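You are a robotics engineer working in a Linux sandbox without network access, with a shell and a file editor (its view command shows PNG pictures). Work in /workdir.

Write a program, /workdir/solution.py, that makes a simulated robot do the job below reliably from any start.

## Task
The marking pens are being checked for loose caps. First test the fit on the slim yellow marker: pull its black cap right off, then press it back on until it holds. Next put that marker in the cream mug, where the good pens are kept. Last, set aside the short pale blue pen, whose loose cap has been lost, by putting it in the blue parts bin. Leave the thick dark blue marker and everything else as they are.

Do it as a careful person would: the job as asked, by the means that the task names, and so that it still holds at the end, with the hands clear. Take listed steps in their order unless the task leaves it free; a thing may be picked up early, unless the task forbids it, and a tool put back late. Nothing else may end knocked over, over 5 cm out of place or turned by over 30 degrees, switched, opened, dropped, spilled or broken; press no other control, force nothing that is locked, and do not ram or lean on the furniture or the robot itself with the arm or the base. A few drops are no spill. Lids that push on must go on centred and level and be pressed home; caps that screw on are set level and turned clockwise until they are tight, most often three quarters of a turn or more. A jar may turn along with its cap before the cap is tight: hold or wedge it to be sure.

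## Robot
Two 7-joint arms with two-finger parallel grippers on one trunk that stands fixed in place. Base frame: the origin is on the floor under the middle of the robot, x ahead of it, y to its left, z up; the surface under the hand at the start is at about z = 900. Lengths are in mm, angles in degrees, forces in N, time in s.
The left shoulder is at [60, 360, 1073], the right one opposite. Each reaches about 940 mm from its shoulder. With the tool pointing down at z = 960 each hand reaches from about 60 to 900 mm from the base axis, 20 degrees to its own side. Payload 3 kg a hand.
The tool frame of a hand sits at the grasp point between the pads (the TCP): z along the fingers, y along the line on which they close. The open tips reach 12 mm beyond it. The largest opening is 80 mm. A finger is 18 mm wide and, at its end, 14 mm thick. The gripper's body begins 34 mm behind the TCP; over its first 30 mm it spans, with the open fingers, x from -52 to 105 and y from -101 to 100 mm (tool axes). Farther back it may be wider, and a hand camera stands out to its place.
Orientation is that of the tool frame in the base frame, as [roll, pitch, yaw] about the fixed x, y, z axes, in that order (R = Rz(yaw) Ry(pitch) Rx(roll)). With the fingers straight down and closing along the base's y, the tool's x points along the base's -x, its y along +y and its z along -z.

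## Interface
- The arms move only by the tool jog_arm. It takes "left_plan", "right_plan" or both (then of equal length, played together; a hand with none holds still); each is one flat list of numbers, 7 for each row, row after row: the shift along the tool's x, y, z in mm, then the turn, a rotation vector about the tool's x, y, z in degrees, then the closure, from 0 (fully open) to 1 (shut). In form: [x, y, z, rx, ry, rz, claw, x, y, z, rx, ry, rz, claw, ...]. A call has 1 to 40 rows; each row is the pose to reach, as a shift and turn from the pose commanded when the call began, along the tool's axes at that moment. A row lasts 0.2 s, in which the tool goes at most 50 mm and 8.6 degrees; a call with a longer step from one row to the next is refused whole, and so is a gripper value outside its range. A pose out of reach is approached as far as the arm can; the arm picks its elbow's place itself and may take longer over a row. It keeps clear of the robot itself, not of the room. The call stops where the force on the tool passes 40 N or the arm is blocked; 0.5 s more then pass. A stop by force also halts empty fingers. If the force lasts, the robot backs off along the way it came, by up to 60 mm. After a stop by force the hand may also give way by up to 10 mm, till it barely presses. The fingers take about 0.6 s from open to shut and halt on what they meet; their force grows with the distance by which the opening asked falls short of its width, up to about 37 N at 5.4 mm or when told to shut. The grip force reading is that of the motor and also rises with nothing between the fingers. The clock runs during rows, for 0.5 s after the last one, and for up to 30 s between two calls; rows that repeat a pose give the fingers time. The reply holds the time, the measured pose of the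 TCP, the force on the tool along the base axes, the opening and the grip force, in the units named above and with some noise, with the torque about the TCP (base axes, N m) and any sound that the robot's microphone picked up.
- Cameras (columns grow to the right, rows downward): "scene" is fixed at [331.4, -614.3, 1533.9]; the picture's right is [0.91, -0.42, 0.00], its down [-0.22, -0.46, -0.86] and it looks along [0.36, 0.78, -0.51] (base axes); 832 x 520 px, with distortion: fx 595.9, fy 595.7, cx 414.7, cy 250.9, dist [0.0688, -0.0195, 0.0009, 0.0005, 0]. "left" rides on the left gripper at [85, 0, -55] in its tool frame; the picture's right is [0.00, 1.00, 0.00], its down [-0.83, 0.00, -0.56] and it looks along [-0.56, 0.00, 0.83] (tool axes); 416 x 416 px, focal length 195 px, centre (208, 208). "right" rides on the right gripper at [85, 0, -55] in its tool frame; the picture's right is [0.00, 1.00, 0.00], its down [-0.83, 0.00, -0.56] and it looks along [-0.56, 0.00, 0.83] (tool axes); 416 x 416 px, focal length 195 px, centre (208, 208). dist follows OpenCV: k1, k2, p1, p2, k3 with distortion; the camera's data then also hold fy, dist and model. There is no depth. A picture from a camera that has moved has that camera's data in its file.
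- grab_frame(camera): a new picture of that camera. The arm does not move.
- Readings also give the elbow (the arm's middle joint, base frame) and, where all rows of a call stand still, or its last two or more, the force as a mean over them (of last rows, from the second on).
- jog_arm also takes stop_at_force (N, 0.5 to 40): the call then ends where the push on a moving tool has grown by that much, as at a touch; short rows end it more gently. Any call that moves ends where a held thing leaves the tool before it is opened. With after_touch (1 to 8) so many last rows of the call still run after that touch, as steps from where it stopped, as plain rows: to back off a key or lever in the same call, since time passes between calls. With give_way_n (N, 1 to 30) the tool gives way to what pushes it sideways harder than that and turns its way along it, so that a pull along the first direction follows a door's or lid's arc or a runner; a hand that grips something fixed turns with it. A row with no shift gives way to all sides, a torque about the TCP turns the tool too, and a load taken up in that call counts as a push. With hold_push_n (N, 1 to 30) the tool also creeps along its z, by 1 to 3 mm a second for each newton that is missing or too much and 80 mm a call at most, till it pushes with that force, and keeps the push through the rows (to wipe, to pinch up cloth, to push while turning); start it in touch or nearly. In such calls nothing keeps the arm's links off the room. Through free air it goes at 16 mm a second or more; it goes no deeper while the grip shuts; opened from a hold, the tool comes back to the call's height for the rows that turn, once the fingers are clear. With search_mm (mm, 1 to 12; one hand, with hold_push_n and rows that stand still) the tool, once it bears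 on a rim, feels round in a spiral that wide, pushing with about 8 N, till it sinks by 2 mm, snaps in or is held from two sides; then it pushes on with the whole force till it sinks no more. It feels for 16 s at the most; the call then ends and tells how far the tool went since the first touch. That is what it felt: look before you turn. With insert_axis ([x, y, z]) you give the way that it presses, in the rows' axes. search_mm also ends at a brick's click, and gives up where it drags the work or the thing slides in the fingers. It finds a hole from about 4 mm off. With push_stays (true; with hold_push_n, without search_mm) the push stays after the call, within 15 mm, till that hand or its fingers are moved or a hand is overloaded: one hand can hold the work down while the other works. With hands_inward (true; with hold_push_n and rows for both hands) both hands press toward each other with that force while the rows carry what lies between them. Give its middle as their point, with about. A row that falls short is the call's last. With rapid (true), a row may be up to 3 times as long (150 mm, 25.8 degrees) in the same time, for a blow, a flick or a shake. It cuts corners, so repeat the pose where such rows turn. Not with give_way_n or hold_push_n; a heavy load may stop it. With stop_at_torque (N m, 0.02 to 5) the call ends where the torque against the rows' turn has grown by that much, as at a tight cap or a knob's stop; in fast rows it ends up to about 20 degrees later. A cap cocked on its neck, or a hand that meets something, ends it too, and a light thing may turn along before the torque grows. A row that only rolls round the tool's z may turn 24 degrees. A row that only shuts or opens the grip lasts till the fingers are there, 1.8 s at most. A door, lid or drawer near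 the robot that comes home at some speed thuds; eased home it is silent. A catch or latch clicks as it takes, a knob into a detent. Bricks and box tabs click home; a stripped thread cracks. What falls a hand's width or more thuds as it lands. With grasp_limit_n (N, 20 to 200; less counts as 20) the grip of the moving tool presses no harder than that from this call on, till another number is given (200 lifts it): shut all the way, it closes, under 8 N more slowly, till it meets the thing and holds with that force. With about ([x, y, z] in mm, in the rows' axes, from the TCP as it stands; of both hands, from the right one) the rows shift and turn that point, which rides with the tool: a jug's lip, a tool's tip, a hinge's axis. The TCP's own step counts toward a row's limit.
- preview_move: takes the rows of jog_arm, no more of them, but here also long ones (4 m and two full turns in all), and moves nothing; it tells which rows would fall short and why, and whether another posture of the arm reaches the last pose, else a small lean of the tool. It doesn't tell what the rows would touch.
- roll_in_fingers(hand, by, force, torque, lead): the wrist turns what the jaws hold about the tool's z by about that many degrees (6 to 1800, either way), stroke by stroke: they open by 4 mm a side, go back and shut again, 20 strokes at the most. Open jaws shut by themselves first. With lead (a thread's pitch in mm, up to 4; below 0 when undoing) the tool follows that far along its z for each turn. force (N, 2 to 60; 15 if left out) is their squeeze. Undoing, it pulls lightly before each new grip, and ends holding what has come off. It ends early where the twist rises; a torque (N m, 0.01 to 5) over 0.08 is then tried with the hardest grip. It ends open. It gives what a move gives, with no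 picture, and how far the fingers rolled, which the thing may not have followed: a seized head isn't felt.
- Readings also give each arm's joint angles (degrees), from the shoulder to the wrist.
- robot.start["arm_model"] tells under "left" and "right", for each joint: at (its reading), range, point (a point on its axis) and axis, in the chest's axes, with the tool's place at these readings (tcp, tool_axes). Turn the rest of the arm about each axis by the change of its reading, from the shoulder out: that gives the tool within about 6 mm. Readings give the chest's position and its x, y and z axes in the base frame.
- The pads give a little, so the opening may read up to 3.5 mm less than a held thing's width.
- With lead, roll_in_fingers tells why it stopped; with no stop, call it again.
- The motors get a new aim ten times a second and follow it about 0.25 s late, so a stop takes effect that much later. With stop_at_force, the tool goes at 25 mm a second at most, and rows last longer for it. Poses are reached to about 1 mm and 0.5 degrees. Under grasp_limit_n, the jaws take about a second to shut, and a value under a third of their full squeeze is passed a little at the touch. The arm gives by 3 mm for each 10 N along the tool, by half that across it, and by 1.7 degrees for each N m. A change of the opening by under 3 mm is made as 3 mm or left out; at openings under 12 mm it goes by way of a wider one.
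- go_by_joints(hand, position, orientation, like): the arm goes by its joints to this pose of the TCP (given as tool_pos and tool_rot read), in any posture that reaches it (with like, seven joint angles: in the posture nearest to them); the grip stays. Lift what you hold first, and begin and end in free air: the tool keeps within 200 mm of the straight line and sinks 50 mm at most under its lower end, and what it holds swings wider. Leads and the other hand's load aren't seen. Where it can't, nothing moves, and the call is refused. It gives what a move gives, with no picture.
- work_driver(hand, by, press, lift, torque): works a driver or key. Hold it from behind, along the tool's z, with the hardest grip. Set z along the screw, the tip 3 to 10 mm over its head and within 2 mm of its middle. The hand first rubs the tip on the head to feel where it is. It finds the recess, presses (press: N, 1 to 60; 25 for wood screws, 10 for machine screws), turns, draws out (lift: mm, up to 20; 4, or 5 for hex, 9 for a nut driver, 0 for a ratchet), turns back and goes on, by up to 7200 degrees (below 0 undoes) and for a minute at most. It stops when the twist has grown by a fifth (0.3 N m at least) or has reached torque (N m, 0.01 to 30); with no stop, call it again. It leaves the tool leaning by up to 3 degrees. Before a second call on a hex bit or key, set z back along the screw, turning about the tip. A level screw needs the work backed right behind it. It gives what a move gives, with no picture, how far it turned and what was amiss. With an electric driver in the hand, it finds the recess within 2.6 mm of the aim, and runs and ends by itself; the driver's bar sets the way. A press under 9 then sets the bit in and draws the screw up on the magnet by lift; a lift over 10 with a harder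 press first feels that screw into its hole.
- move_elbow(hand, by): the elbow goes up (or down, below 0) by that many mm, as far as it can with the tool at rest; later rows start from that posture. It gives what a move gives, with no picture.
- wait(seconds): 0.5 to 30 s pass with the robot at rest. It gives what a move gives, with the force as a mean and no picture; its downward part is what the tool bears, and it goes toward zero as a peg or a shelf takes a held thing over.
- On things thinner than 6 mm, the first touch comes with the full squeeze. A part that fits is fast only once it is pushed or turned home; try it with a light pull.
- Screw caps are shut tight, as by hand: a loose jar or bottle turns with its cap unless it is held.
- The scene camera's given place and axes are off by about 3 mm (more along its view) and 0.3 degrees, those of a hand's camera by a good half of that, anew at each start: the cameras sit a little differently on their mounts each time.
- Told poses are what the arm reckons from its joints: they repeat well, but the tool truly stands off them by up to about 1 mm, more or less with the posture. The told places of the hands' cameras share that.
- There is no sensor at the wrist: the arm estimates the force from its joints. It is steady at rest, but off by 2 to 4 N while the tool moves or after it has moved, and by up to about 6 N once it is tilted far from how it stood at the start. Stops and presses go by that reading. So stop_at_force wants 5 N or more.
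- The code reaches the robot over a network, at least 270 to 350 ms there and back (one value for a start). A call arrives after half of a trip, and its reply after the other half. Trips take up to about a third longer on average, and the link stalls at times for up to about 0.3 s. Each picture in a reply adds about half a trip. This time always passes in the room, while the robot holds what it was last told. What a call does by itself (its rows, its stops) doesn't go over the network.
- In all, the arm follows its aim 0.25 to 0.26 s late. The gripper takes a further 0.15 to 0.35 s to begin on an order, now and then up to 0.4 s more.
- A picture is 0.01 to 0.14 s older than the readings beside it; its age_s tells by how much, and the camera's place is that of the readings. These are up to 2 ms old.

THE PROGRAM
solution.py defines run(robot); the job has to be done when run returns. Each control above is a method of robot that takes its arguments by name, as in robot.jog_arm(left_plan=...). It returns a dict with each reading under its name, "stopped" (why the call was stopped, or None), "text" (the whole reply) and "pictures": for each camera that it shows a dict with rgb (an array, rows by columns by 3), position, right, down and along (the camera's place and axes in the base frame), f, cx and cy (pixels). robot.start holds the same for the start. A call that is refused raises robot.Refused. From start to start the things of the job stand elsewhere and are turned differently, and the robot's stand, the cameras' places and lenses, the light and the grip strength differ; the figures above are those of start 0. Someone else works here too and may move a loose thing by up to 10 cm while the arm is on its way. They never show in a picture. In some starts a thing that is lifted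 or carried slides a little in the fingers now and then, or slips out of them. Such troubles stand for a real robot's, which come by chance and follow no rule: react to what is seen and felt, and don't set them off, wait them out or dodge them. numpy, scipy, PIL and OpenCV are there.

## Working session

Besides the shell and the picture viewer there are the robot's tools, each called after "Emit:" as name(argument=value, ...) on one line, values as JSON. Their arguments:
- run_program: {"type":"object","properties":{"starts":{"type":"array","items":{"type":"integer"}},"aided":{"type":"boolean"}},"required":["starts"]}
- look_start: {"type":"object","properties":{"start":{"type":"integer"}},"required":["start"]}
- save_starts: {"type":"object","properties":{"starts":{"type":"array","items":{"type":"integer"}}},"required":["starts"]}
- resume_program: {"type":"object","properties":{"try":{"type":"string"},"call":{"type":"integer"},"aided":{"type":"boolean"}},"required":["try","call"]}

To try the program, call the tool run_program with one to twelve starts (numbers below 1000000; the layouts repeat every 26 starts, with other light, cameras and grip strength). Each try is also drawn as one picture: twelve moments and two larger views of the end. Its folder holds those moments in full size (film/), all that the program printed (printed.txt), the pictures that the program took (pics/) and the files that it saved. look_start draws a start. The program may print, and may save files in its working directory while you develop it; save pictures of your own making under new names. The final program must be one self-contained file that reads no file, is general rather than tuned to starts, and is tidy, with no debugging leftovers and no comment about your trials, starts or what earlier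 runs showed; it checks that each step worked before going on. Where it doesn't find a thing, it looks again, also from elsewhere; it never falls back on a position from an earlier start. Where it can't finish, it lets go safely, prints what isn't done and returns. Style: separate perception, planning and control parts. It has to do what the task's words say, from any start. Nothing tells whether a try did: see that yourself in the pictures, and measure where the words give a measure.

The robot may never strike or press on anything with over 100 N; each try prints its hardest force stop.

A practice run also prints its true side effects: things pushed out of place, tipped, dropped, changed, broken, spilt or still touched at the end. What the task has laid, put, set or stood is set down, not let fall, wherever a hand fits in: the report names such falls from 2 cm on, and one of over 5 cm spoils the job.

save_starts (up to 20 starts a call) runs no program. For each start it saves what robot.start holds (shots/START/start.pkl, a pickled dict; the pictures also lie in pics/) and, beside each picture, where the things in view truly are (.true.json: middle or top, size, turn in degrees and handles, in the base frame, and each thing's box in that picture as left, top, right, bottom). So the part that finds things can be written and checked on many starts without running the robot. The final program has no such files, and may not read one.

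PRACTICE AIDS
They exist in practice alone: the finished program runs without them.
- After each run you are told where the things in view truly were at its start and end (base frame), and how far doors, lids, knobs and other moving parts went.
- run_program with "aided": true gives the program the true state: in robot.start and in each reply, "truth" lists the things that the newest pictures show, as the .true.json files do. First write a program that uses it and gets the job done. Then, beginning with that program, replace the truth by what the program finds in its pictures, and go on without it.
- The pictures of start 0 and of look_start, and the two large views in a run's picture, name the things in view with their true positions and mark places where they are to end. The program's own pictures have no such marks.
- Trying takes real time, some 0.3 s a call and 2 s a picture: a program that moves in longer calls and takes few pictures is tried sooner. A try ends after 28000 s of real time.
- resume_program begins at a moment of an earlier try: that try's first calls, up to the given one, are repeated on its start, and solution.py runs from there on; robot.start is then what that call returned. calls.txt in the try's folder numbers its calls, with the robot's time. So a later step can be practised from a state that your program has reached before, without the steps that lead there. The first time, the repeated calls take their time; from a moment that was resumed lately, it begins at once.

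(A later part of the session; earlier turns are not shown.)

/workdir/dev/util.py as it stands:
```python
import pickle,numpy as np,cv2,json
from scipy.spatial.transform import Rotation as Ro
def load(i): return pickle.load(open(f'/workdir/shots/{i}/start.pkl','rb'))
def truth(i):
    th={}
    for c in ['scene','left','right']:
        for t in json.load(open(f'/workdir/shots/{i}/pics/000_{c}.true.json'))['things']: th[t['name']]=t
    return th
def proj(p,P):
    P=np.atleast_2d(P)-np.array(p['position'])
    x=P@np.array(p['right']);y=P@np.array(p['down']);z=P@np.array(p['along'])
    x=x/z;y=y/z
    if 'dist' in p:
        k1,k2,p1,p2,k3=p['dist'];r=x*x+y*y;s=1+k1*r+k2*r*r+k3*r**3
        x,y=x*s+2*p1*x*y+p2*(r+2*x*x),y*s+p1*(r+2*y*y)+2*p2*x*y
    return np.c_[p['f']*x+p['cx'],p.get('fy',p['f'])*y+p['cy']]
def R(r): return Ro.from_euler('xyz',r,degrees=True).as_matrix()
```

View /workdir/runs/055_start154/pics/056_left.png

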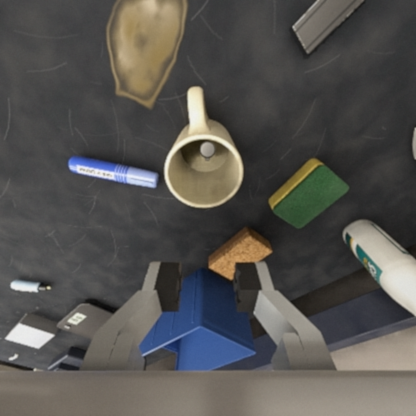

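```bash
cd /workdir && cat src/1_perc.py
```

```text
# ======================================================================================
# Perception
# ======================================================================================

class View:
    """One picture, undistorted and white-balanced, with a mask of what the hand leaves free."""

    def __init__(self, picture, hand=None, gains=None, mount_error=(0.0, 0.0, 0.0)):
        self.axes = np.array([picture["right"], picture["down"], picture["along"]], float)
        self.position = np.array(picture["position"], float) + np.asarray(mount_error) @ self.axes
        self.hand = hand
        self.focal = np.array([picture["f"], picture.get("fy", picture["f"])], float)
        self.middle = np.array([picture["cx"], picture["cy"]], float) - 0.5
        rgb = np.ascontiguousarray(picture["rgb"][:, :, :3])
        if "dist" in picture:
            matrix = np.array([[self.focal[0], 0, self.middle[0]],
                               [0, self.focal[1], self.middle[1]], [0, 0, 1]])
            rgb = cv2.undistort(rgb, matrix, np.array(picture["dist"], float))
        rgb = cv2.GaussianBlur(rgb.astype(np.float32), (0, 0), 0.7)
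        self.free = (rgb.max(axis=2) > 0).astype(np.float32)
        if hand is not None:
            self._hide_hand()
        bench = self._bench_colour(rgb)
        self.gains = bench.mean() / bench * [0.98, 1.0, 1.02] if gains is None else gains
        self.rgb = (rgb * self.gains).astype(np.float32)
        self.value = self.rgb.max(axis=2)
        self.bench_level = float(bench.mean())
        self._maps = {}

    def _hide_hand(self):
        gap = self.hand.opening / 2 - 1.5
        parts = [corners((-30, -150, -50), (22, 150, -32))]
        for side in (1, -1):
            tip = corners((-11, gap, -14), (11, gap + 18, 15)) * [1, side, 1]
            root = corners((-13, gap + 9, -36), (13, gap + 34, -19)) * [1, side, 1]
            parts.append(np.vstack([tip, root]))
        for part in parts:
            pixels = np.round(self.project(self.hand.pose.to_base(part))).astype(np.int32)
            cv2.fillConvexPoly(self.free, cv2.convexHull(pixels), 0.0)
        self.free[max(pixels[:, 1].max(), 0):] = 0.0

    def without(self, *shapes):
        """A copy in which the convex outlines of these sets of points count as hidden."""
        view = copy(self)
        view.free = self.free.copy()
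        for points in shapes:
            ahead = points[(points - self.position) @ self.axes[2] > 30.0]
            if len(ahead):
                pixels = np.round(self.project(ahead)).astype(np.int32)
                cv2.fillConvexPoly(view.free, cv2.convexHull(pixels), 0.0)
        return view

    def _bench_colour(self, rgb):
        rows, columns = np.nonzero(self.free[::4, ::4])
        colours = rgb[::4, ::4][rows, columns]
        on_bench = in_work_area(self.on_level(np.c_[columns, rows] * 4.0, BENCH_Z))
        on_bench &= np.ptp(colours, axis=1) < 0.45 * colours.max(axis=1)
        colours = colours[on_bench] if on_bench.sum() > 200 else colours
        level = colours.mean(axis=1)
        low, high = np.percentile(level, [15, 65])
        return np.maximum(np.median(colours[(level >= low) & (level <= high)], axis=0), 1.0)

    def project(self, points):
        seen = (np.asarray(points) - self.position) @ self.axes.T
        pixels = seen[..., :2] / np.maximum(seen[..., 2:], 1e-3) * self.focal + self.middle
        return np.clip(pixels, -3000.0, 3000.0)

    def on_level(self, pixels, z):
        rays = np.c_[(pixels - self.middle) / self.focal, np.ones(len(pixels))] @ self.axes
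        return self.position + rays * ((z - self.position[2]) / np.minimum(rays[:, 2:], -1e-3))

    @staticmethod
    def sample(image, pixels):
        grid = np.ascontiguousarray(pixels, np.float32).reshape(-1, 1, 2)
        values = np.concatenate([cv2.remap(image, grid[i:i + 30000], None, cv2.INTER_LINEAR)
                                 for i in range(0, len(grid), 30000)])
        return values.reshape(pixels.shape[:-1] + image.shape[2:])

    def at(self, image, points):
        return self.sample(image, self.project(points))

    def tints(self, points):
        """The least and the most that the colour at these points may lean to blue, and its lean to green.

        The first two differ where the camera is near to clipping, which upsets the white balance."""
        balanced = self.at(self.rgb, points)
        raw = balanced / self.gains
        unbalanced = raw * self.gains ** ramp(raw.max(axis=1, keepdims=True), 255, 200)
        red, green, blue = np.transpose([balanced.mean(axis=0), unbalanced.mean(axis=0)])
        least_blue, most_blue = np.sort((2 * blue - red - green) / (blue + 1.0))
        return least_blue, most_blue, ((2 * green - red - blue) / (green + 1.0)).mean()

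    def pixel_size(self, point):
        return np.linalg.norm(point - self.position) / self.focal[0]

    def likeness(self, colour):
        """How well each pixel fits the named colour, from 0 to 1."""
        if colour not in self._maps:
            self._maps[colour] = self._rate(colour).astype(np.float32)
        return self._maps[colour]

    def _rate(self, colour):
        red, green, blue = np.moveaxis(self.rgb / (self.value[..., None] + 4.0), 2, 0)
        level = self.value / self.bench_level
        if colour == "yellow":
            strength = (np.minimum(red, green) - blue) * self.value
            return ramp(strength, 12, 75) * ramp(green - red, -0.2, -0.1) * ramp(green - red, 0.3, 0.2) \
                * ramp(np.minimum(red, green) - blue, 0.15, 0.3)
        if colour == "pale":
            return ramp(level, 1.3, 2.3) * ramp(red - blue, 0.25, 0.12)
        if colour == "black":  # as dark as the bench, but without its blue tinge
            warmth = np.log((self.rgb[..., 0] + 8.0) / (self.rgb[..., 2] + 8.0))
            around = cv2.medianBlur(np.clip(400 * warmth + 128, 0, 255).astype(np.uint8), 71)
            excess = cv2.GaussianBlur(warmth - (around - 128.0) / 400, (0, 0), 0.8)
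            halo = ramp(cv2.dilate(excess, np.ones((7, 7))), 0.26, 0.36)
            return ramp(excess, 0.015, 0.065) * (1.0 - halo) * ramp(level, 3.0, 2.2)
        if colour == "green":
            return ramp(green - red, 0.12, 0.22) * ramp(green - blue, 0.08, 0.16) * ramp(level, 0.5, 0.8)
        if colour == "blue":
            return ramp(blue - red, 0.28, 0.5) * ramp(green - red, 0.02, 0.1)
        return ramp(red - blue, 0.05, 0.15) * ramp(red - blue, 0.56, 0.44) \
            * ramp(red - green, 0.17, 0.11) * ramp(level, 0.8, 1.3)

    def outline_contrast(self, colour, points, reach=1.5):
        """Colour just inside the points' convex outline less that just outside, and the share seen."""
        hull = cv2.convexHull(self.project(points).astype(np.float32))[:, 0]
        ring = np.vstack([hull, hull[:1]])
        run = np.r_[0.0, np.cumsum(np.linalg.norm(np.diff(ring, axis=0), axis=1))]
        if len(hull) < 3 or run[-1] < 8:
            return 0.0, 0.0
        stations = (np.arange(120) + 0.5) * run[-1] / 120
        side = np.minimum(np.searchsorted(run, stations) - 1, len(hull) - 1)
        along = np.diff(ring, axis=0)[side] / np.maximum(np.diff(run)[side, None], 1e-6)
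        edge = ring[side] + along * (stations - run[side])[:, None]
        outward = along[:, ::-1] * [1, -1]
        pixels = edge + np.array([-1, -0.4, 0.4, 1])[:, None, None] * reach * outward
        seen = self.sample(self.free, pixels).min(axis=0)
        contrast = np.array([0.5, 0.5, -0.5, -0.5]) @ self.sample(self.likeness(colour), pixels)
        return float((contrast * seen).mean()), float(seen.mean())


def find_mount_error(view):
    """How far a hand camera is off its told place, along its own axes, from its own two pads."""
    x, y, z = PAD_CORNER
    reach = np.linspace(2.0, 15.0, 10)[:, None]
    edges = [([x, y, z] + reach * [0, 0, 1], np.array([0.0, 0.8, 0.0])),
             ([x, y, z] + reach * [-1, 0, 0], np.array([0.0, 0.6, -0.6]))]
    pad, finger = (np.vstack([(line + sign * across + [0, view.hand.opening / 2, 0]) * [1, side, 1]
                              for line, across in edges for side in (1, -1)]) for sign in (-1, 1))
    pad, finger = view.hand.pose.to_base(pad), view.hand.pose.to_base(finger)
    shade = np.log(view.value + 25.0)

    def score(error):
        shift = np.asarray(error) @ view.axes
        return float((view.at(shade, finger - shift) - view.at(shade, pad - shift)).mean())
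    start = max(product(np.arange(-6.0, 6.1, 1.5), repeat=3), key=score)
    error, contrast = climb(score, start, [0.75] * 3, 4)
    return error if contrast > 0.2 else np.zeros(3)


def in_work_area(points):
    (x0, x1), (y0, y1) = WORK_AREA
    return (points[..., 0] > x0) & (points[..., 0] < x1) & (points[..., 1] > y0) & (points[..., 1] < y1)


def fit_outline(views, colour, shape, start, steps, reaches=(6.0, 3.0, 1.5)):
    """Move shape(parameters) until its outline lies on the colour's edge in all views.

    Returns the parameters and the mean contrast along the visible outline."""
    best, steps = np.array(start, float), np.array(steps, float)
    for reach in reaches:
        def score(parameters):
            points = shape(parameters)
            return sum(view.outline_contrast(colour, points, reach)[0] for view in views)
        best, _ = climb(score, best, steps * reach, 3)
    contrast, seen = np.sum([view.outline_contrast(colour, shape(best), 3.0) for view in views], axis=0)
    return best, contrast / max(seen, 0.7)


# ---- pens ----

def barrel_points(kind, pen, tapered=True):
    half, radius = kind.barrel / 2, kind.radius
    tail = radius - (3.0 if tapered else 1.0)
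    rings = np.vstack([circle(tail, -half), circle(radius, 6 - half), circle(radius, half)])
    side = unit(np.cross(pen.axis, [0.3, 0.2, 1.0]))
    return pen.centre + rings @ np.array([side, np.cross(pen.axis, side), pen.axis])


def lying_pen(kind, parameters):
    return Pen(np.array([parameters[0], parameters[1], BENCH_Z + kind.radius]), heading(parameters[2]))


def standing_pen(kind, parameters):
    return Pen(np.array([parameters[0], parameters[1], BENCH_Z + kind.barrel / 2]), UP)


def is_standing(pen):
    return pen.axis[2] > 0.5


def fit_lying_pen(view, kind, pen, tapered=True, reaches=(3.0, 1.5)):
    pixel = view.pixel_size(pen.centre)
    best, quality = fit_outline([view], kind.colour,
                                lambda p: barrel_points(kind, lying_pen(kind, p), tapered),
                                [pen.centre[0], pen.centre[1], bearing(pen.axis)],
                                [0.6 * pixel, 0.6 * pixel, 1.2 * pixel], reaches)
    return lying_pen(kind, best), quality


def fit_standing_pen(view, kind, foot):
    pixel = view.pixel_size(foot)
    best, quality = fit_outline([view], kind.colour,
                                lambda p: barrel_points(kind, standing_pen(kind, p)),
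                                foot[:2], [0.6 * pixel] * 2, (3.0, 1.5))
    return standing_pen(kind, best), quality


def crosswise(view, pen):
    return unit(np.cross(pen.axis, pen.centre - view.position)) if is_standing(pen) \
        else np.cross(UP, pen.axis)


def head_evidence(view, kind, pen):
    """How much the strip ahead of the barrel, where the cap or nib is, differs from the bench."""
    across = crosswise(view, pen)
    stations = pen.centre + np.outer(kind.barrel / 2 + np.linspace(4, kind.head - 2, 14), pen.axis)
    strip = stations[:, None] + np.outer(np.linspace(-0.45, 0.45, 5) * kind.radius, across)
    beside = stations[:, None] + np.outer([-22, -18, -15, 15, 18, 22], across)
    bench = np.median(view.at(view.value, beside)) + 5.0
    difference = np.log((view.at(view.value, strip) + 5.0) / bench)
    return float((np.minimum(np.abs(difference), 0.7) * view.at(view.free, strip)).mean())


def cap_match(view, cap):
    """From 0 to 1: whether this is a dark, glossy thing on plain bench, and not the pale pen's head."""
    axes = np.array([cap.axis, crosswise(view, cap)])
    grid = np.array(list(product(np.linspace(-1, 1, 9), repeat=2)))
    body = view.at(view.value, cap.centre + (grid * [14.0, 7.5]) @ axes)
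    ring = view.at(view.value, cap.centre + (circle(1.0, 0.0, 32)[:, :2] * [30.0, 21.0]) @ axes)
    bench = np.median(ring) + 1.0
    plain = (np.abs(np.log((ring + 1.0) / bench)) < 0.45).mean()
    nearby = np.vstack([circle(radius, BENCH_Z + FLUX_PEN.radius, 32) for radius in (20, 25, 30)])
    pale = view.at(view.likeness("pale"), nearby + cap.centre * [1, 1, 0]).mean()
    return float(ramp(plain, 0.6, 0.85) * ramp(pale, 0.1, 0.05) * ramp(body.std() / bench, 0.05, 0.09)
                 * ramp(abs(np.log(bench / view.bench_level)), 0.9, 0.7)
                 * ramp(np.percentile(body, 15) / bench, 1.02, 0.92))


def pale_pen_match(view, pen, body):
    """From 0 to 1: whether this is pale blue and, where it should show, has a nib in front."""
    least_blue, most_blue, greenish = view.tints(body)
    tip = pen.centre + np.outer(FLUX_PEN.barrel / 2 + np.linspace(0.55, 1.1, 8) * FLUX_PEN.head, pen.axis)
    red, _, blue = view.at(view.rgb, tip).T
    match = ramp((red - blue).max() / view.bench_level, 0.15, 0.4) * ramp(most_blue, -0.14, -0.08)
    if not is_standing(pen):  # in glare or from afar, the nib loses its brass colour
        by_colour = ramp(most_blue, -0.08, 0.02) * ramp(greenish, 0.1, 0.06)
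        if view.pixel_size(pen.centre) < 1.3 and view.at(view.free, tip).min() > 0.5:
            flanks = [view.at(view.value, tip + offset * crosswise(view, pen)) for offset in (-9.0, 9.0)]
            glint = (view.at(view.value, tip) - np.maximum(*flanks)).max() / view.bench_level
            by_colour *= max(ramp(glint, 0.4, 0.8), ramp(least_blue, 0.0, 0.05))
        match = max(match, by_colour)
    return match * ramp(least_blue, 0.45, 0.3)


def colour_match(view, kind, pen):
    """From 0 to 1; low for look-alikes such as a sponge's side, a display, a label or a lilac cap."""
    if kind is CAP:
        return cap_match(view, pen)
    grid = np.array(list(product(np.linspace(-1, 1, 15), np.linspace(-1, 1, 7))))
    axes = np.array([pen.axis, crosswise(view, pen)])
    around = pen.centre + (grid * [0.5 * kind.barrel + 14, kind.radius + 10]) @ axes
    if kind is MARKER:
        return float(ramp(view.at(view.likeness("green"), around).mean(), 0.1, 0.03))
    body = pen.centre + (grid * [0.45 * kind.barrel, 0.7 * kind.radius]) @ axes
    blue_around = view.at(view.likeness("blue"), around).mean()
    return float(pale_pen_match(view, pen, body) * ramp(blue_around, 0.14, 0.06))


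def read_as_lying(view, kind, guess):
    pen, _ = fit_lying_pen(view, kind, guess, tapered=False)
    reverse = Pen(pen.centre, -pen.axis)
    if head_evidence(view, kind, reverse) > head_evidence(view, kind, pen):
        pen = reverse
    return fit_lying_pen(view, kind, pen, reaches=(1.5,))


def read_as_standing(view, kind, outline):
    nearest = outline[np.linalg.norm(outline - view.position, axis=1).argmin()]
    foot = nearest + kind.radius * heading(bearing(nearest - view.position))
    return fit_standing_pen(view, kind, foot)


def find_pens(view, kind):
    """Pens of this kind that lie or stand on the bench, as (quality, pen), the best first."""
    mask = ((view.likeness(kind.colour) > 0.5) & (view.free > 0.5)).astype(np.uint8)
    mask = cv2.morphologyEx(mask, cv2.MORPH_CLOSE, np.ones((5, 5), np.uint8))
    found = []
    for contour in cv2.findContours(mask, cv2.RETR_EXTERNAL, cv2.CHAIN_APPROX_NONE)[0]:
        outline = view.on_level(contour[:, 0].astype(float), BENCH_Z + kind.radius)
        middle, size, angle = cv2.minAreaRect(outline[:, :2].astype(np.float32))
        length, width = max(size) / kind.barrel, min(size) / kind.radius
        if len(contour) < 14 or not (in_work_area(np.array(middle)) and 0.4 < length < 2.6
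                                     and 0.8 < width < 3.8):
            continue
        fits = [read_as_standing(view, kind, outline)]
        if 0.7 < length < 1.6 or kind is CAP:
            guess = lying_pen(kind, [*middle, angle if size[0] > size[1] else angle + 90])
            fits.append(read_as_lying(view, kind, guess))
        pen, quality = max(fits, key=lambda fit: fit[1])
        quality *= colour_match(view, kind, pen)
        if quality > (0.5 if is_standing(pen) else 0.35):
            found.append((quality, pen))
    return sorted(found, key=lambda item: -item[0])


def find_pens_close_by(view, kind):
    return [pen for quality, pen in find_pens(view, kind) if quality > kind.least_match]


def still_lies_there(view, kind, pen):
    """Whether a view from just above the pen shows it where it was measured."""
    seen, quality = fit_lying_pen(view, kind, pen)
    shift = seen.centre - pen.centre
    return quality > 0.3 and abs(shift @ np.cross(UP, pen.axis)) < 6.0 and abs(shift @ pen.axis) < 14.0


def is_same_place(kind, pen, other):
    """Whether two sightings agree; a cap looks alike either way round."""
    alignment = abs(pen.axis @ other.axis) if kind is CAP else pen.axis @ other.axis
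    return np.linalg.norm(pen.centre - other.centre) < (10 if is_standing(pen) else 30) and alignment > 0.9


def times_missed(pen, misses):
    return sum(np.linalg.norm(pen.centre - miss) < 25 for miss in misses)


def locate_pen(views, kind, misses):
    """Places of the pen, the best supported first; outlying ones have to show in two views.

    Places that have three times been among the misses are left out."""
    sightings = [(quality, pen) for view in views for quality, pen in find_pens(view, kind)
                 if times_missed(pen, misses) < 3]

    def support(item):
        return [quality for quality, other in sightings
                if np.linalg.norm(other.centre - item[1].centre) < 15]
    places = []
    for item in sorted(sightings, key=lambda item: item[0] + sum(support(item)), reverse=True):
        pen = item[1]
        plausible = len(support(item)) > 1 or np.linalg.norm(pen.centre - SHARED_MIDDLE) < SHARED_RADIUS
        if plausible and all(np.linalg.norm(pen.centre - other.centre) > 25 for other in places):
            places.append(pen)
    return places


def is_uncapped(view, marker):
    """Whether the marker shows its white neck."""
    grid = np.array(list(product(MARKER.barrel / 2 + np.linspace(6, 13, 8), np.linspace(-3.5, 3.5, 5))))
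    neck = view.at(view.value, marker.centre + grid @ [marker.axis, crosswise(view, marker)])
    return np.percentile(neck, 35) > 1.6 * view.bench_level


def mouth_area(view, cap):
    """The dark area, in square mm, of the end that would be the cap's mouth; its top is smaller."""
    grid = np.array(list(product(np.arange(-11.0, 11.5), np.arange(-20.0, 20.5))))
    end = cap.centre - CAP.barrel / 2 * cap.axis + grid @ [crosswise(view, cap), UP]
    bench = np.median(view.at(view.value, cap.centre + circle(30.0, -CAP.radius)))
    return float(ramp(view.at(view.value, end) / bench, 0.4, 0.15).sum())


# ---- mug and bin ----

MUG_SHAPE = np.vstack([circle(MUG_RADIUS, MUG_RIM_Z, 36), circle(MUG_RADIUS - 1.5, BENCH_Z + 8, 36),
                       circle(MUG_RADIUS - 5, BENCH_Z, 36)])
MUG_HANDLE = np.array([[52, 0, 979], [62, 0, 976], [69, 0, 967], [72, 0, 955], [69, 0, 943],
                       [62, 0, 934], [52, 0, 929]], float)
BIN_SHAPE = np.vstack([corners((-x, -y, z), (x, y, z)) for x, y, z in (
    (BIN_HALF_LENGTH, BIN_HALF_WIDTH - 4, BIN_RIM_Z), (BIN_HALF_LENGTH - 4, BIN_HALF_WIDTH, BIN_RIM_Z),
    (BIN_HALF_LENGTH - 4, BIN_HALF_WIDTH - 8, BENCH_Z), (BIN_HALF_LENGTH - 8, BIN_HALF_WIDTH - 4, BENCH_Z))])


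def placed(points, vessel):
    return points @ turn("z", vessel.yaw).T + [vessel.centre[0], vessel.centre[1], 0.0]


def vessel_at(x, y, yaw=0.0):
    return Vessel(np.array([x, y, BENCH_Z]), float(yaw))


def without_vessels(view, mug, parts_bin):
    """The view less the mug and the bin, whose colours would merge with a pen that lies by them."""
    handle = (MUG_HANDLE[:, None] + corners((-16, -8, -7), (7, 8, 7))).reshape(-1, 3)
    return view.without(placed(MUG_SHAPE * [1.06, 1.06, 1.0], mug), placed(handle, mug),
                        placed(BIN_SHAPE, parts_bin))


def filled_places(views, colour, radius, top, count):
    """Places on the bench where an upright cylinder would have this colour in most views."""
    x, y = np.meshgrid(np.arange(*WORK_AREA[0], 10.0), np.arange(*WORK_AREA[1], 10.0), indexing="ij")
    inside = np.vstack([circle(radius, z, 7) for z in np.linspace(BENCH_Z + 12, top - 8, 3)])
    points = np.stack([x, y, 0 * x], axis=-1)[:, :, None] + inside
    votes = np.zeros(x.shape)
    for view in views:
        seen = view.at(view.free, points)
        filled = (view.at(view.likeness(colour), points) * seen + 0.35 * (1 - seen)).mean(axis=2)
        votes += np.log(filled + 0.08)
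    peaks = np.argwhere(votes == maximum_filter(votes, 7))
    peaks = sorted(map(tuple, peaks), key=lambda peak: -votes[peak])[:count]
    return [(x[peak], y[peak]) for peak in peaks]


def handle_yaw(views, centre):
    def evidence(yaw):
        total = 0.0
        for view in views:
            body = cv2.convexHull(view.project(placed(MUG_SHAPE, Vessel(centre, 0))).astype(np.float32))
            pixels = view.project(placed(MUG_HANDLE, Vessel(centre, yaw)))
            clear = [cv2.pointPolygonTest(body, (float(u), float(v)), True) < -1.5 for u, v in pixels]
            match = view.sample(view.likeness("cream"), pixels) * \
                ramp(view.sample(view.value, pixels) / view.bench_level, 1.3, 1.9)
            total += ((match - 0.5) * view.sample(view.free, pixels) * clear).sum()
        return total
    return float(max(np.arange(-180, 180, 4.0), key=evidence))


def fit_mug(views, centre, reaches=(6.0, 3.0, 1.5)):
    best, quality = fit_outline(views, "cream", lambda p: MUG_SHAPE + [p[0], p[1], 0.0],
                                centre[:2], [1.5, 1.5], reaches)
    return np.array([best[0], best[1], BENCH_Z]), quality


def find_mug(views):
    """The place that most views support, each by a fit of its own, as the cameras disagree a little."""
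    centres = [fit_mug(views, place)[0] for place in filled_places(views, "cream", 28, MUG_RIM_Z, 6)]
    support = [sum(fit_mug([view], centre)[1] for view in views) for centre in centres]
    centre = centres[int(np.argmax(support))]
    return Vessel(centre, handle_yaw(views, centre)) if max(support) > 0.5 else None


def bin_faces():
    length, width = BIN_HALF_LENGTH - 2, BIN_HALF_WIDTH - 2
    return [corners((-length, side, BENCH_Z), (length, side, BIN_RIM_Z)) for side in (-width, width)] + [
        corners((length, -width, BENCH_Z), (length, width, BIN_RIM_Z)),
        corners((-length, -width, BENCH_Z), (-length, width, BIN_LIP_Z)),
        corners((-length, -width, BENCH_Z), (length, width, BENCH_Z))]


def front_evidence(view, vessel):
    """How well the picture agrees with this end being the low, labelled front."""
    def paint(image, points, value):
        pixels = np.round(view.project(placed(points, vessel))).astype(np.int32)
        cv2.fillConvexPoly(image, cv2.convexHull(pixels), value)
    gaps = np.zeros(view.free.shape, np.float32)
    paint(gaps, BIN_SHAPE, 1.0)
    gaps = cv2.erode(gaps, np.ones((5, 5), np.uint8))
    for face in bin_faces():
        paint(gaps, face, 0.0)
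    if (view.position - vessel.centre) @ heading(vessel.yaw) < -BIN_HALF_LENGTH:
        paint(gaps, corners((-116, -45, 938), (-116, 45, 962)), 1.0)
    return float((gaps * view.free * (0.5 - view.likeness("blue"))).sum())


def fit_bin(views, start, reaches=(6.0, 3.0, 1.5)):
    best, quality = fit_outline(views, "blue", lambda p: placed(BIN_SHAPE, vessel_at(*p)),
                                start, [1.5, 1.5, 1.0], reaches)
    return vessel_at(*best), quality


def orient_bin(views, vessel):
    return max((vessel, Vessel(vessel.centre, wrap(vessel.yaw + 180))),
               key=lambda option: sum(front_evidence(view, option) for view in views))


def shows_bin(views, vessel):
    """Whether the bin fits all views fairly or, as the cameras disagree a little, one of them well."""
    start = (*vessel.centre[:2], vessel.yaw)
    return fit_bin(views, start, (1.5,))[1] > 0.3 or any(fit_bin([view], start)[1] > 0.5 for view in views)


def find_bin(views):
    fits = [fit_bin(views, (x, y, yaw), (14.0, 6.0))
            for x, y in filled_places(views, "blue", 55, BIN_RIM_Z, 2) for yaw in (0, 45, 90, 135)]
    vessel, _ = max(fits, key=lambda fit: fit[1])
    vessel, _ = fit_bin(views, (*vessel.centre[:2], vessel.yaw))
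    return orient_bin(views, vessel) if shows_bin(views, vessel) else None


def follow_bin(views, known):
    """The bin near its known place, from which it may have been shifted but not turned round.

    The first view, which is the nearest, decides alone if it shows the bin clearly there."""
    vessel, quality = fit_bin(views[:1], (*known.centre[:2], known.yaw))
    if quality > 0.7:
        return vessel
    places = [known.centre[:2], *filled_places(views, "blue", 55, BIN_RIM_Z, 2)]
    fits = [fit_bin(views, (*places[0], known.yaw))]
    fits += [fit_bin(views, (*place, known.yaw), (14.0, 6.0, 3.0, 1.5)) for place in places]
    vessel, _ = max(fits, key=lambda fit: fit[1] + 0.03 * (fit is fits[0]))
    return vessel if shows_bin(views, vessel) else None


def refine_bin(views, vessel):
    """The best of some fits begun along the bin's length, as its label's edge can pass for its own."""
    starts = [vessel.centre + shift * heading(vessel.yaw) for shift in (0.0, -15.0, 15.0)]
    fits = [fit_bin(views, (*start[:2], vessel.yaw), (3.0, 1.5)) for start in starts]
    return max(fits, key=lambda fit: fit[1])[0]


def displacement(before, after):
    """How far a vessel's corners have moved at most."""
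    swing = np.radians(abs(wrap(after.yaw - before.yaw))) * BIN_HALF_LENGTH
    return float(np.linalg.norm(after.centre - before.centre) + swing)


# ---- checks ----

def area_of(view, image, outline):
    """The area, in pixels, that a likeness image covers within the outline of these points."""
    inside = np.zeros(view.free.shape, np.float32)
    cv2.fillConvexPoly(inside, cv2.convexHull(np.round(view.project(outline)).astype(np.int32)), 1.0)
    return float((image * inside * view.free).sum())


def barrel_in_hand(view):
    """Whether a yellow barrel sticks out ahead of the fingers."""
    points = np.array(list(product([0.0], np.linspace(-4, 4, 5), np.linspace(25, 70, 10))))
    return view.at(view.likeness("yellow"), view.hand.pose.to_base(points)).mean() > 0.4


def marker_in_mug(view, mug):
    """Whether the cream inside of the mug shows a yellow barrel or a black cap."""
    red, green, blue = np.moveaxis(view.rgb / (view.value[..., None] + 4.0), 2, 0)
    yellow = ramp(np.minimum(red, green) - blue, 0.4, 0.5) * ramp(green - red, -0.25, -0.15)
    dark = ramp(view.value / view.bench_level, 0.8, 0.6)
    mouth = placed(circle(MUG_RADIUS - 7, MUG_RIM_Z), mug)
    return area_of(view, np.maximum(yellow, dark), mouth) > 120


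def pen_in_bin(view, parts_bin):
    """Whether a narrow patch in the bin is much paler than the blue right round it."""
    length, width = BIN_HALF_LENGTH - 8, BIN_HALF_WIDTH - 8
    floor = corners((-length, -width, BIN_FLOOR_Z), (length, width, BIN_FLOOR_Z + 20))
    paler = cv2.morphologyEx(np.log(view.rgb[..., 0] + 10.0), cv2.MORPH_TOPHAT, np.ones((27, 27)))
    return area_of(view, ramp(paler, 0.55, 0.75), placed(floor, parts_bin)) > 150


def bare_spot(views, mug, near):
    """The emptiest patch of bench near a given place; one view that shows a point bare will do."""
    patch = np.vstack([circle(radius, BENCH_Z) for radius in range(8, 100, 8)])
    weights = 110.0 - np.hypot(patch[:, 0], patch[:, 1])
    maps = [(view, view.free * (np.abs(np.log((view.value + 1) / view.bench_level)) < 0.5),
             view.free * (view.likeness("black") > 0.7)) for view in views]

    def clutter(spot):
        bare = np.max([view.at(plain, patch + spot) for view, plain, _ in maps], axis=0)
        dark = np.mean([view.at(black, patch + spot) for view, _, black in maps], axis=0)
        return np.average(1 - bare + dark, weights=weights) + np.linalg.norm(spot - near) / 12000 \
            + ramp(np.linalg.norm((mug.centre - spot)[:2]), 210, 140)
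    return min((near + [x, y, 0.0] for x in range(-90, 41, 15) for y in range(-120, 61, 15)), key=clutter)
```

```bash
cd /workdir && cat dev/pv.py dev/ld.py; cat runs/055_start154/calls.txt | head -32
```

```text
exec(open('/workdir/dev/ld.py').read())
from PIL import Image
import os
MNT=np.array([[0,1,0],[-0.83,0,-0.56],[-0.56,0,0.83]]);MNT=MNT/np.linalg.norm(MNT,axis=1,keepdims=True)
def readpic(f):
    p=json.load(open(f[:-4]+'.json'));p['rgb']=np.array(Image.open(f).convert('RGB'));return p
def handof(p,opening):
    A=np.array([p['right'],p['down'],p['along']]);R=A.T@MNT
    return Hand(Pose(np.array(p['position'])-R@np.array(CAMERA_MOUNT),R),opening)
def pviews(run,opening=45.):
    C={};out=[]
    for f in sorted(glob.glob(f'/workdir/runs/{run}/pics/[0-9]*.png')):
        n,c=os.path.basename(f)[:-4].split('_')[:2];p=readpic(f)
        h=None if c=='scene' else handof(p,80. if n=='000' else opening)
        if n=='000':
            v=View(p,h);C[c]=(v.gains,np.zeros(3) if c=='scene' else find_mount_error(v))
        v=View(p,h,*C[c]);v.name=n+'_'+c;out.append(v)
    return out
import sys,time,glob;sys.path.insert(0,'/workdir/dev')
from util import load,truth,pickle,json
exec(''.join(open(f).read() for f in sorted(glob.glob('/workdir/src/*.py'))))
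cv2.setNumThreads(1)
np.set_printoptions(precision=1,suppress=True,linewidth=170)
def hand(st,c): return None if c=='scene' else Hand(Pose(np.array(st[c+'_tool_pos']),Rotation.from_euler('xyz',st[c+'_tool_rot'],degrees=True).as_matrix()),st[c+'_grip_width'])
def calib(d):
    C={}
    for c,p in d['pictures'].items():
        v=View(p,hand(d,c));C[c]=(v.gains,np.zeros(3) if c=='scene' else find_mount_error(v))
    return C
def sviews(i):
    d=load(i);C=calib(d);return {c:View(p,hand(d,c),*C[c]) for c,p in d['pictures'].items()}
def tmug(T):
    m=T['mug'];return np.array(m['centre'])-18.5*heading(m['yaw']),m['yaw']
def tbin(T):
    b=T['parts bin'];return np.array(b['centre']),b['yaw']+90
def perr(pen,kind,T):
    t=T['bullet marker' if kind is MARKER else 'flux pen'];d=pen.centre-t['centre']
    return np.array([d@pen.axis,d@np.cross(UP,pen.axis),bearing(pen.axis)])
def rviews(run):
    i=int(run.split('start')[1]);out=[]
    f=f'/workdir/runs/{run}/start.pkl'
    C=calib(pickle.load(open(f,'rb')) if glob.glob(f) else load(i))
    for f in sorted(glob.glob(f'/workdir/runs/{run}/p*.pkl')):
        d=pickle.load(open(f,'rb'));c=f.split('_')[-1][:-4]
        v=View(d['pic'],hand(d['state'],c),*C[c]);v.T=dict(truth(i%26));v.T.update({t['name']:t for t in d['truth'] or []});v.name=f.split('/')[-1][:-4];v.state=d['state'];out.append(v)
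    return out
1 8.0 s jog_arm
2 8.4 s grab_frame
3 11.4 s go_by_joints
4 14.2 s jog_arm
5 14.6 s grab_frame
6 17.7 s jog_arm
7 18.9 s jog_arm
8 23.4 s jog_arm
9 23.8 s grab_frame
10 26.8 s jog_arm
11 28.6 s jog_arm
12 30.3 s jog_arm
13 34.6 s jog_arm
14 36.9 s jog_arm
15 38.3 s jog_arm
16 40.8 s jog_arm
17 42.3 s jog_arm
18 43.4 s jog_arm
19 45.9 s jog_arm
20 48.1 s jog_arm
21 50.0 s jog_arm
22 54.0 s jog_arm
23 55.1 s jog_arm
24 58.6 s jog_arm
25 71.1 s jog_arm
26 73.0 s jog_arm
27 74.8 s jog_arm
28 76.1 s jog_arm
29 77.4 s jog_arm
30 79.2 s jog_arm
31 80.5 s jog_arm
32 82.0 s jog_arm
```

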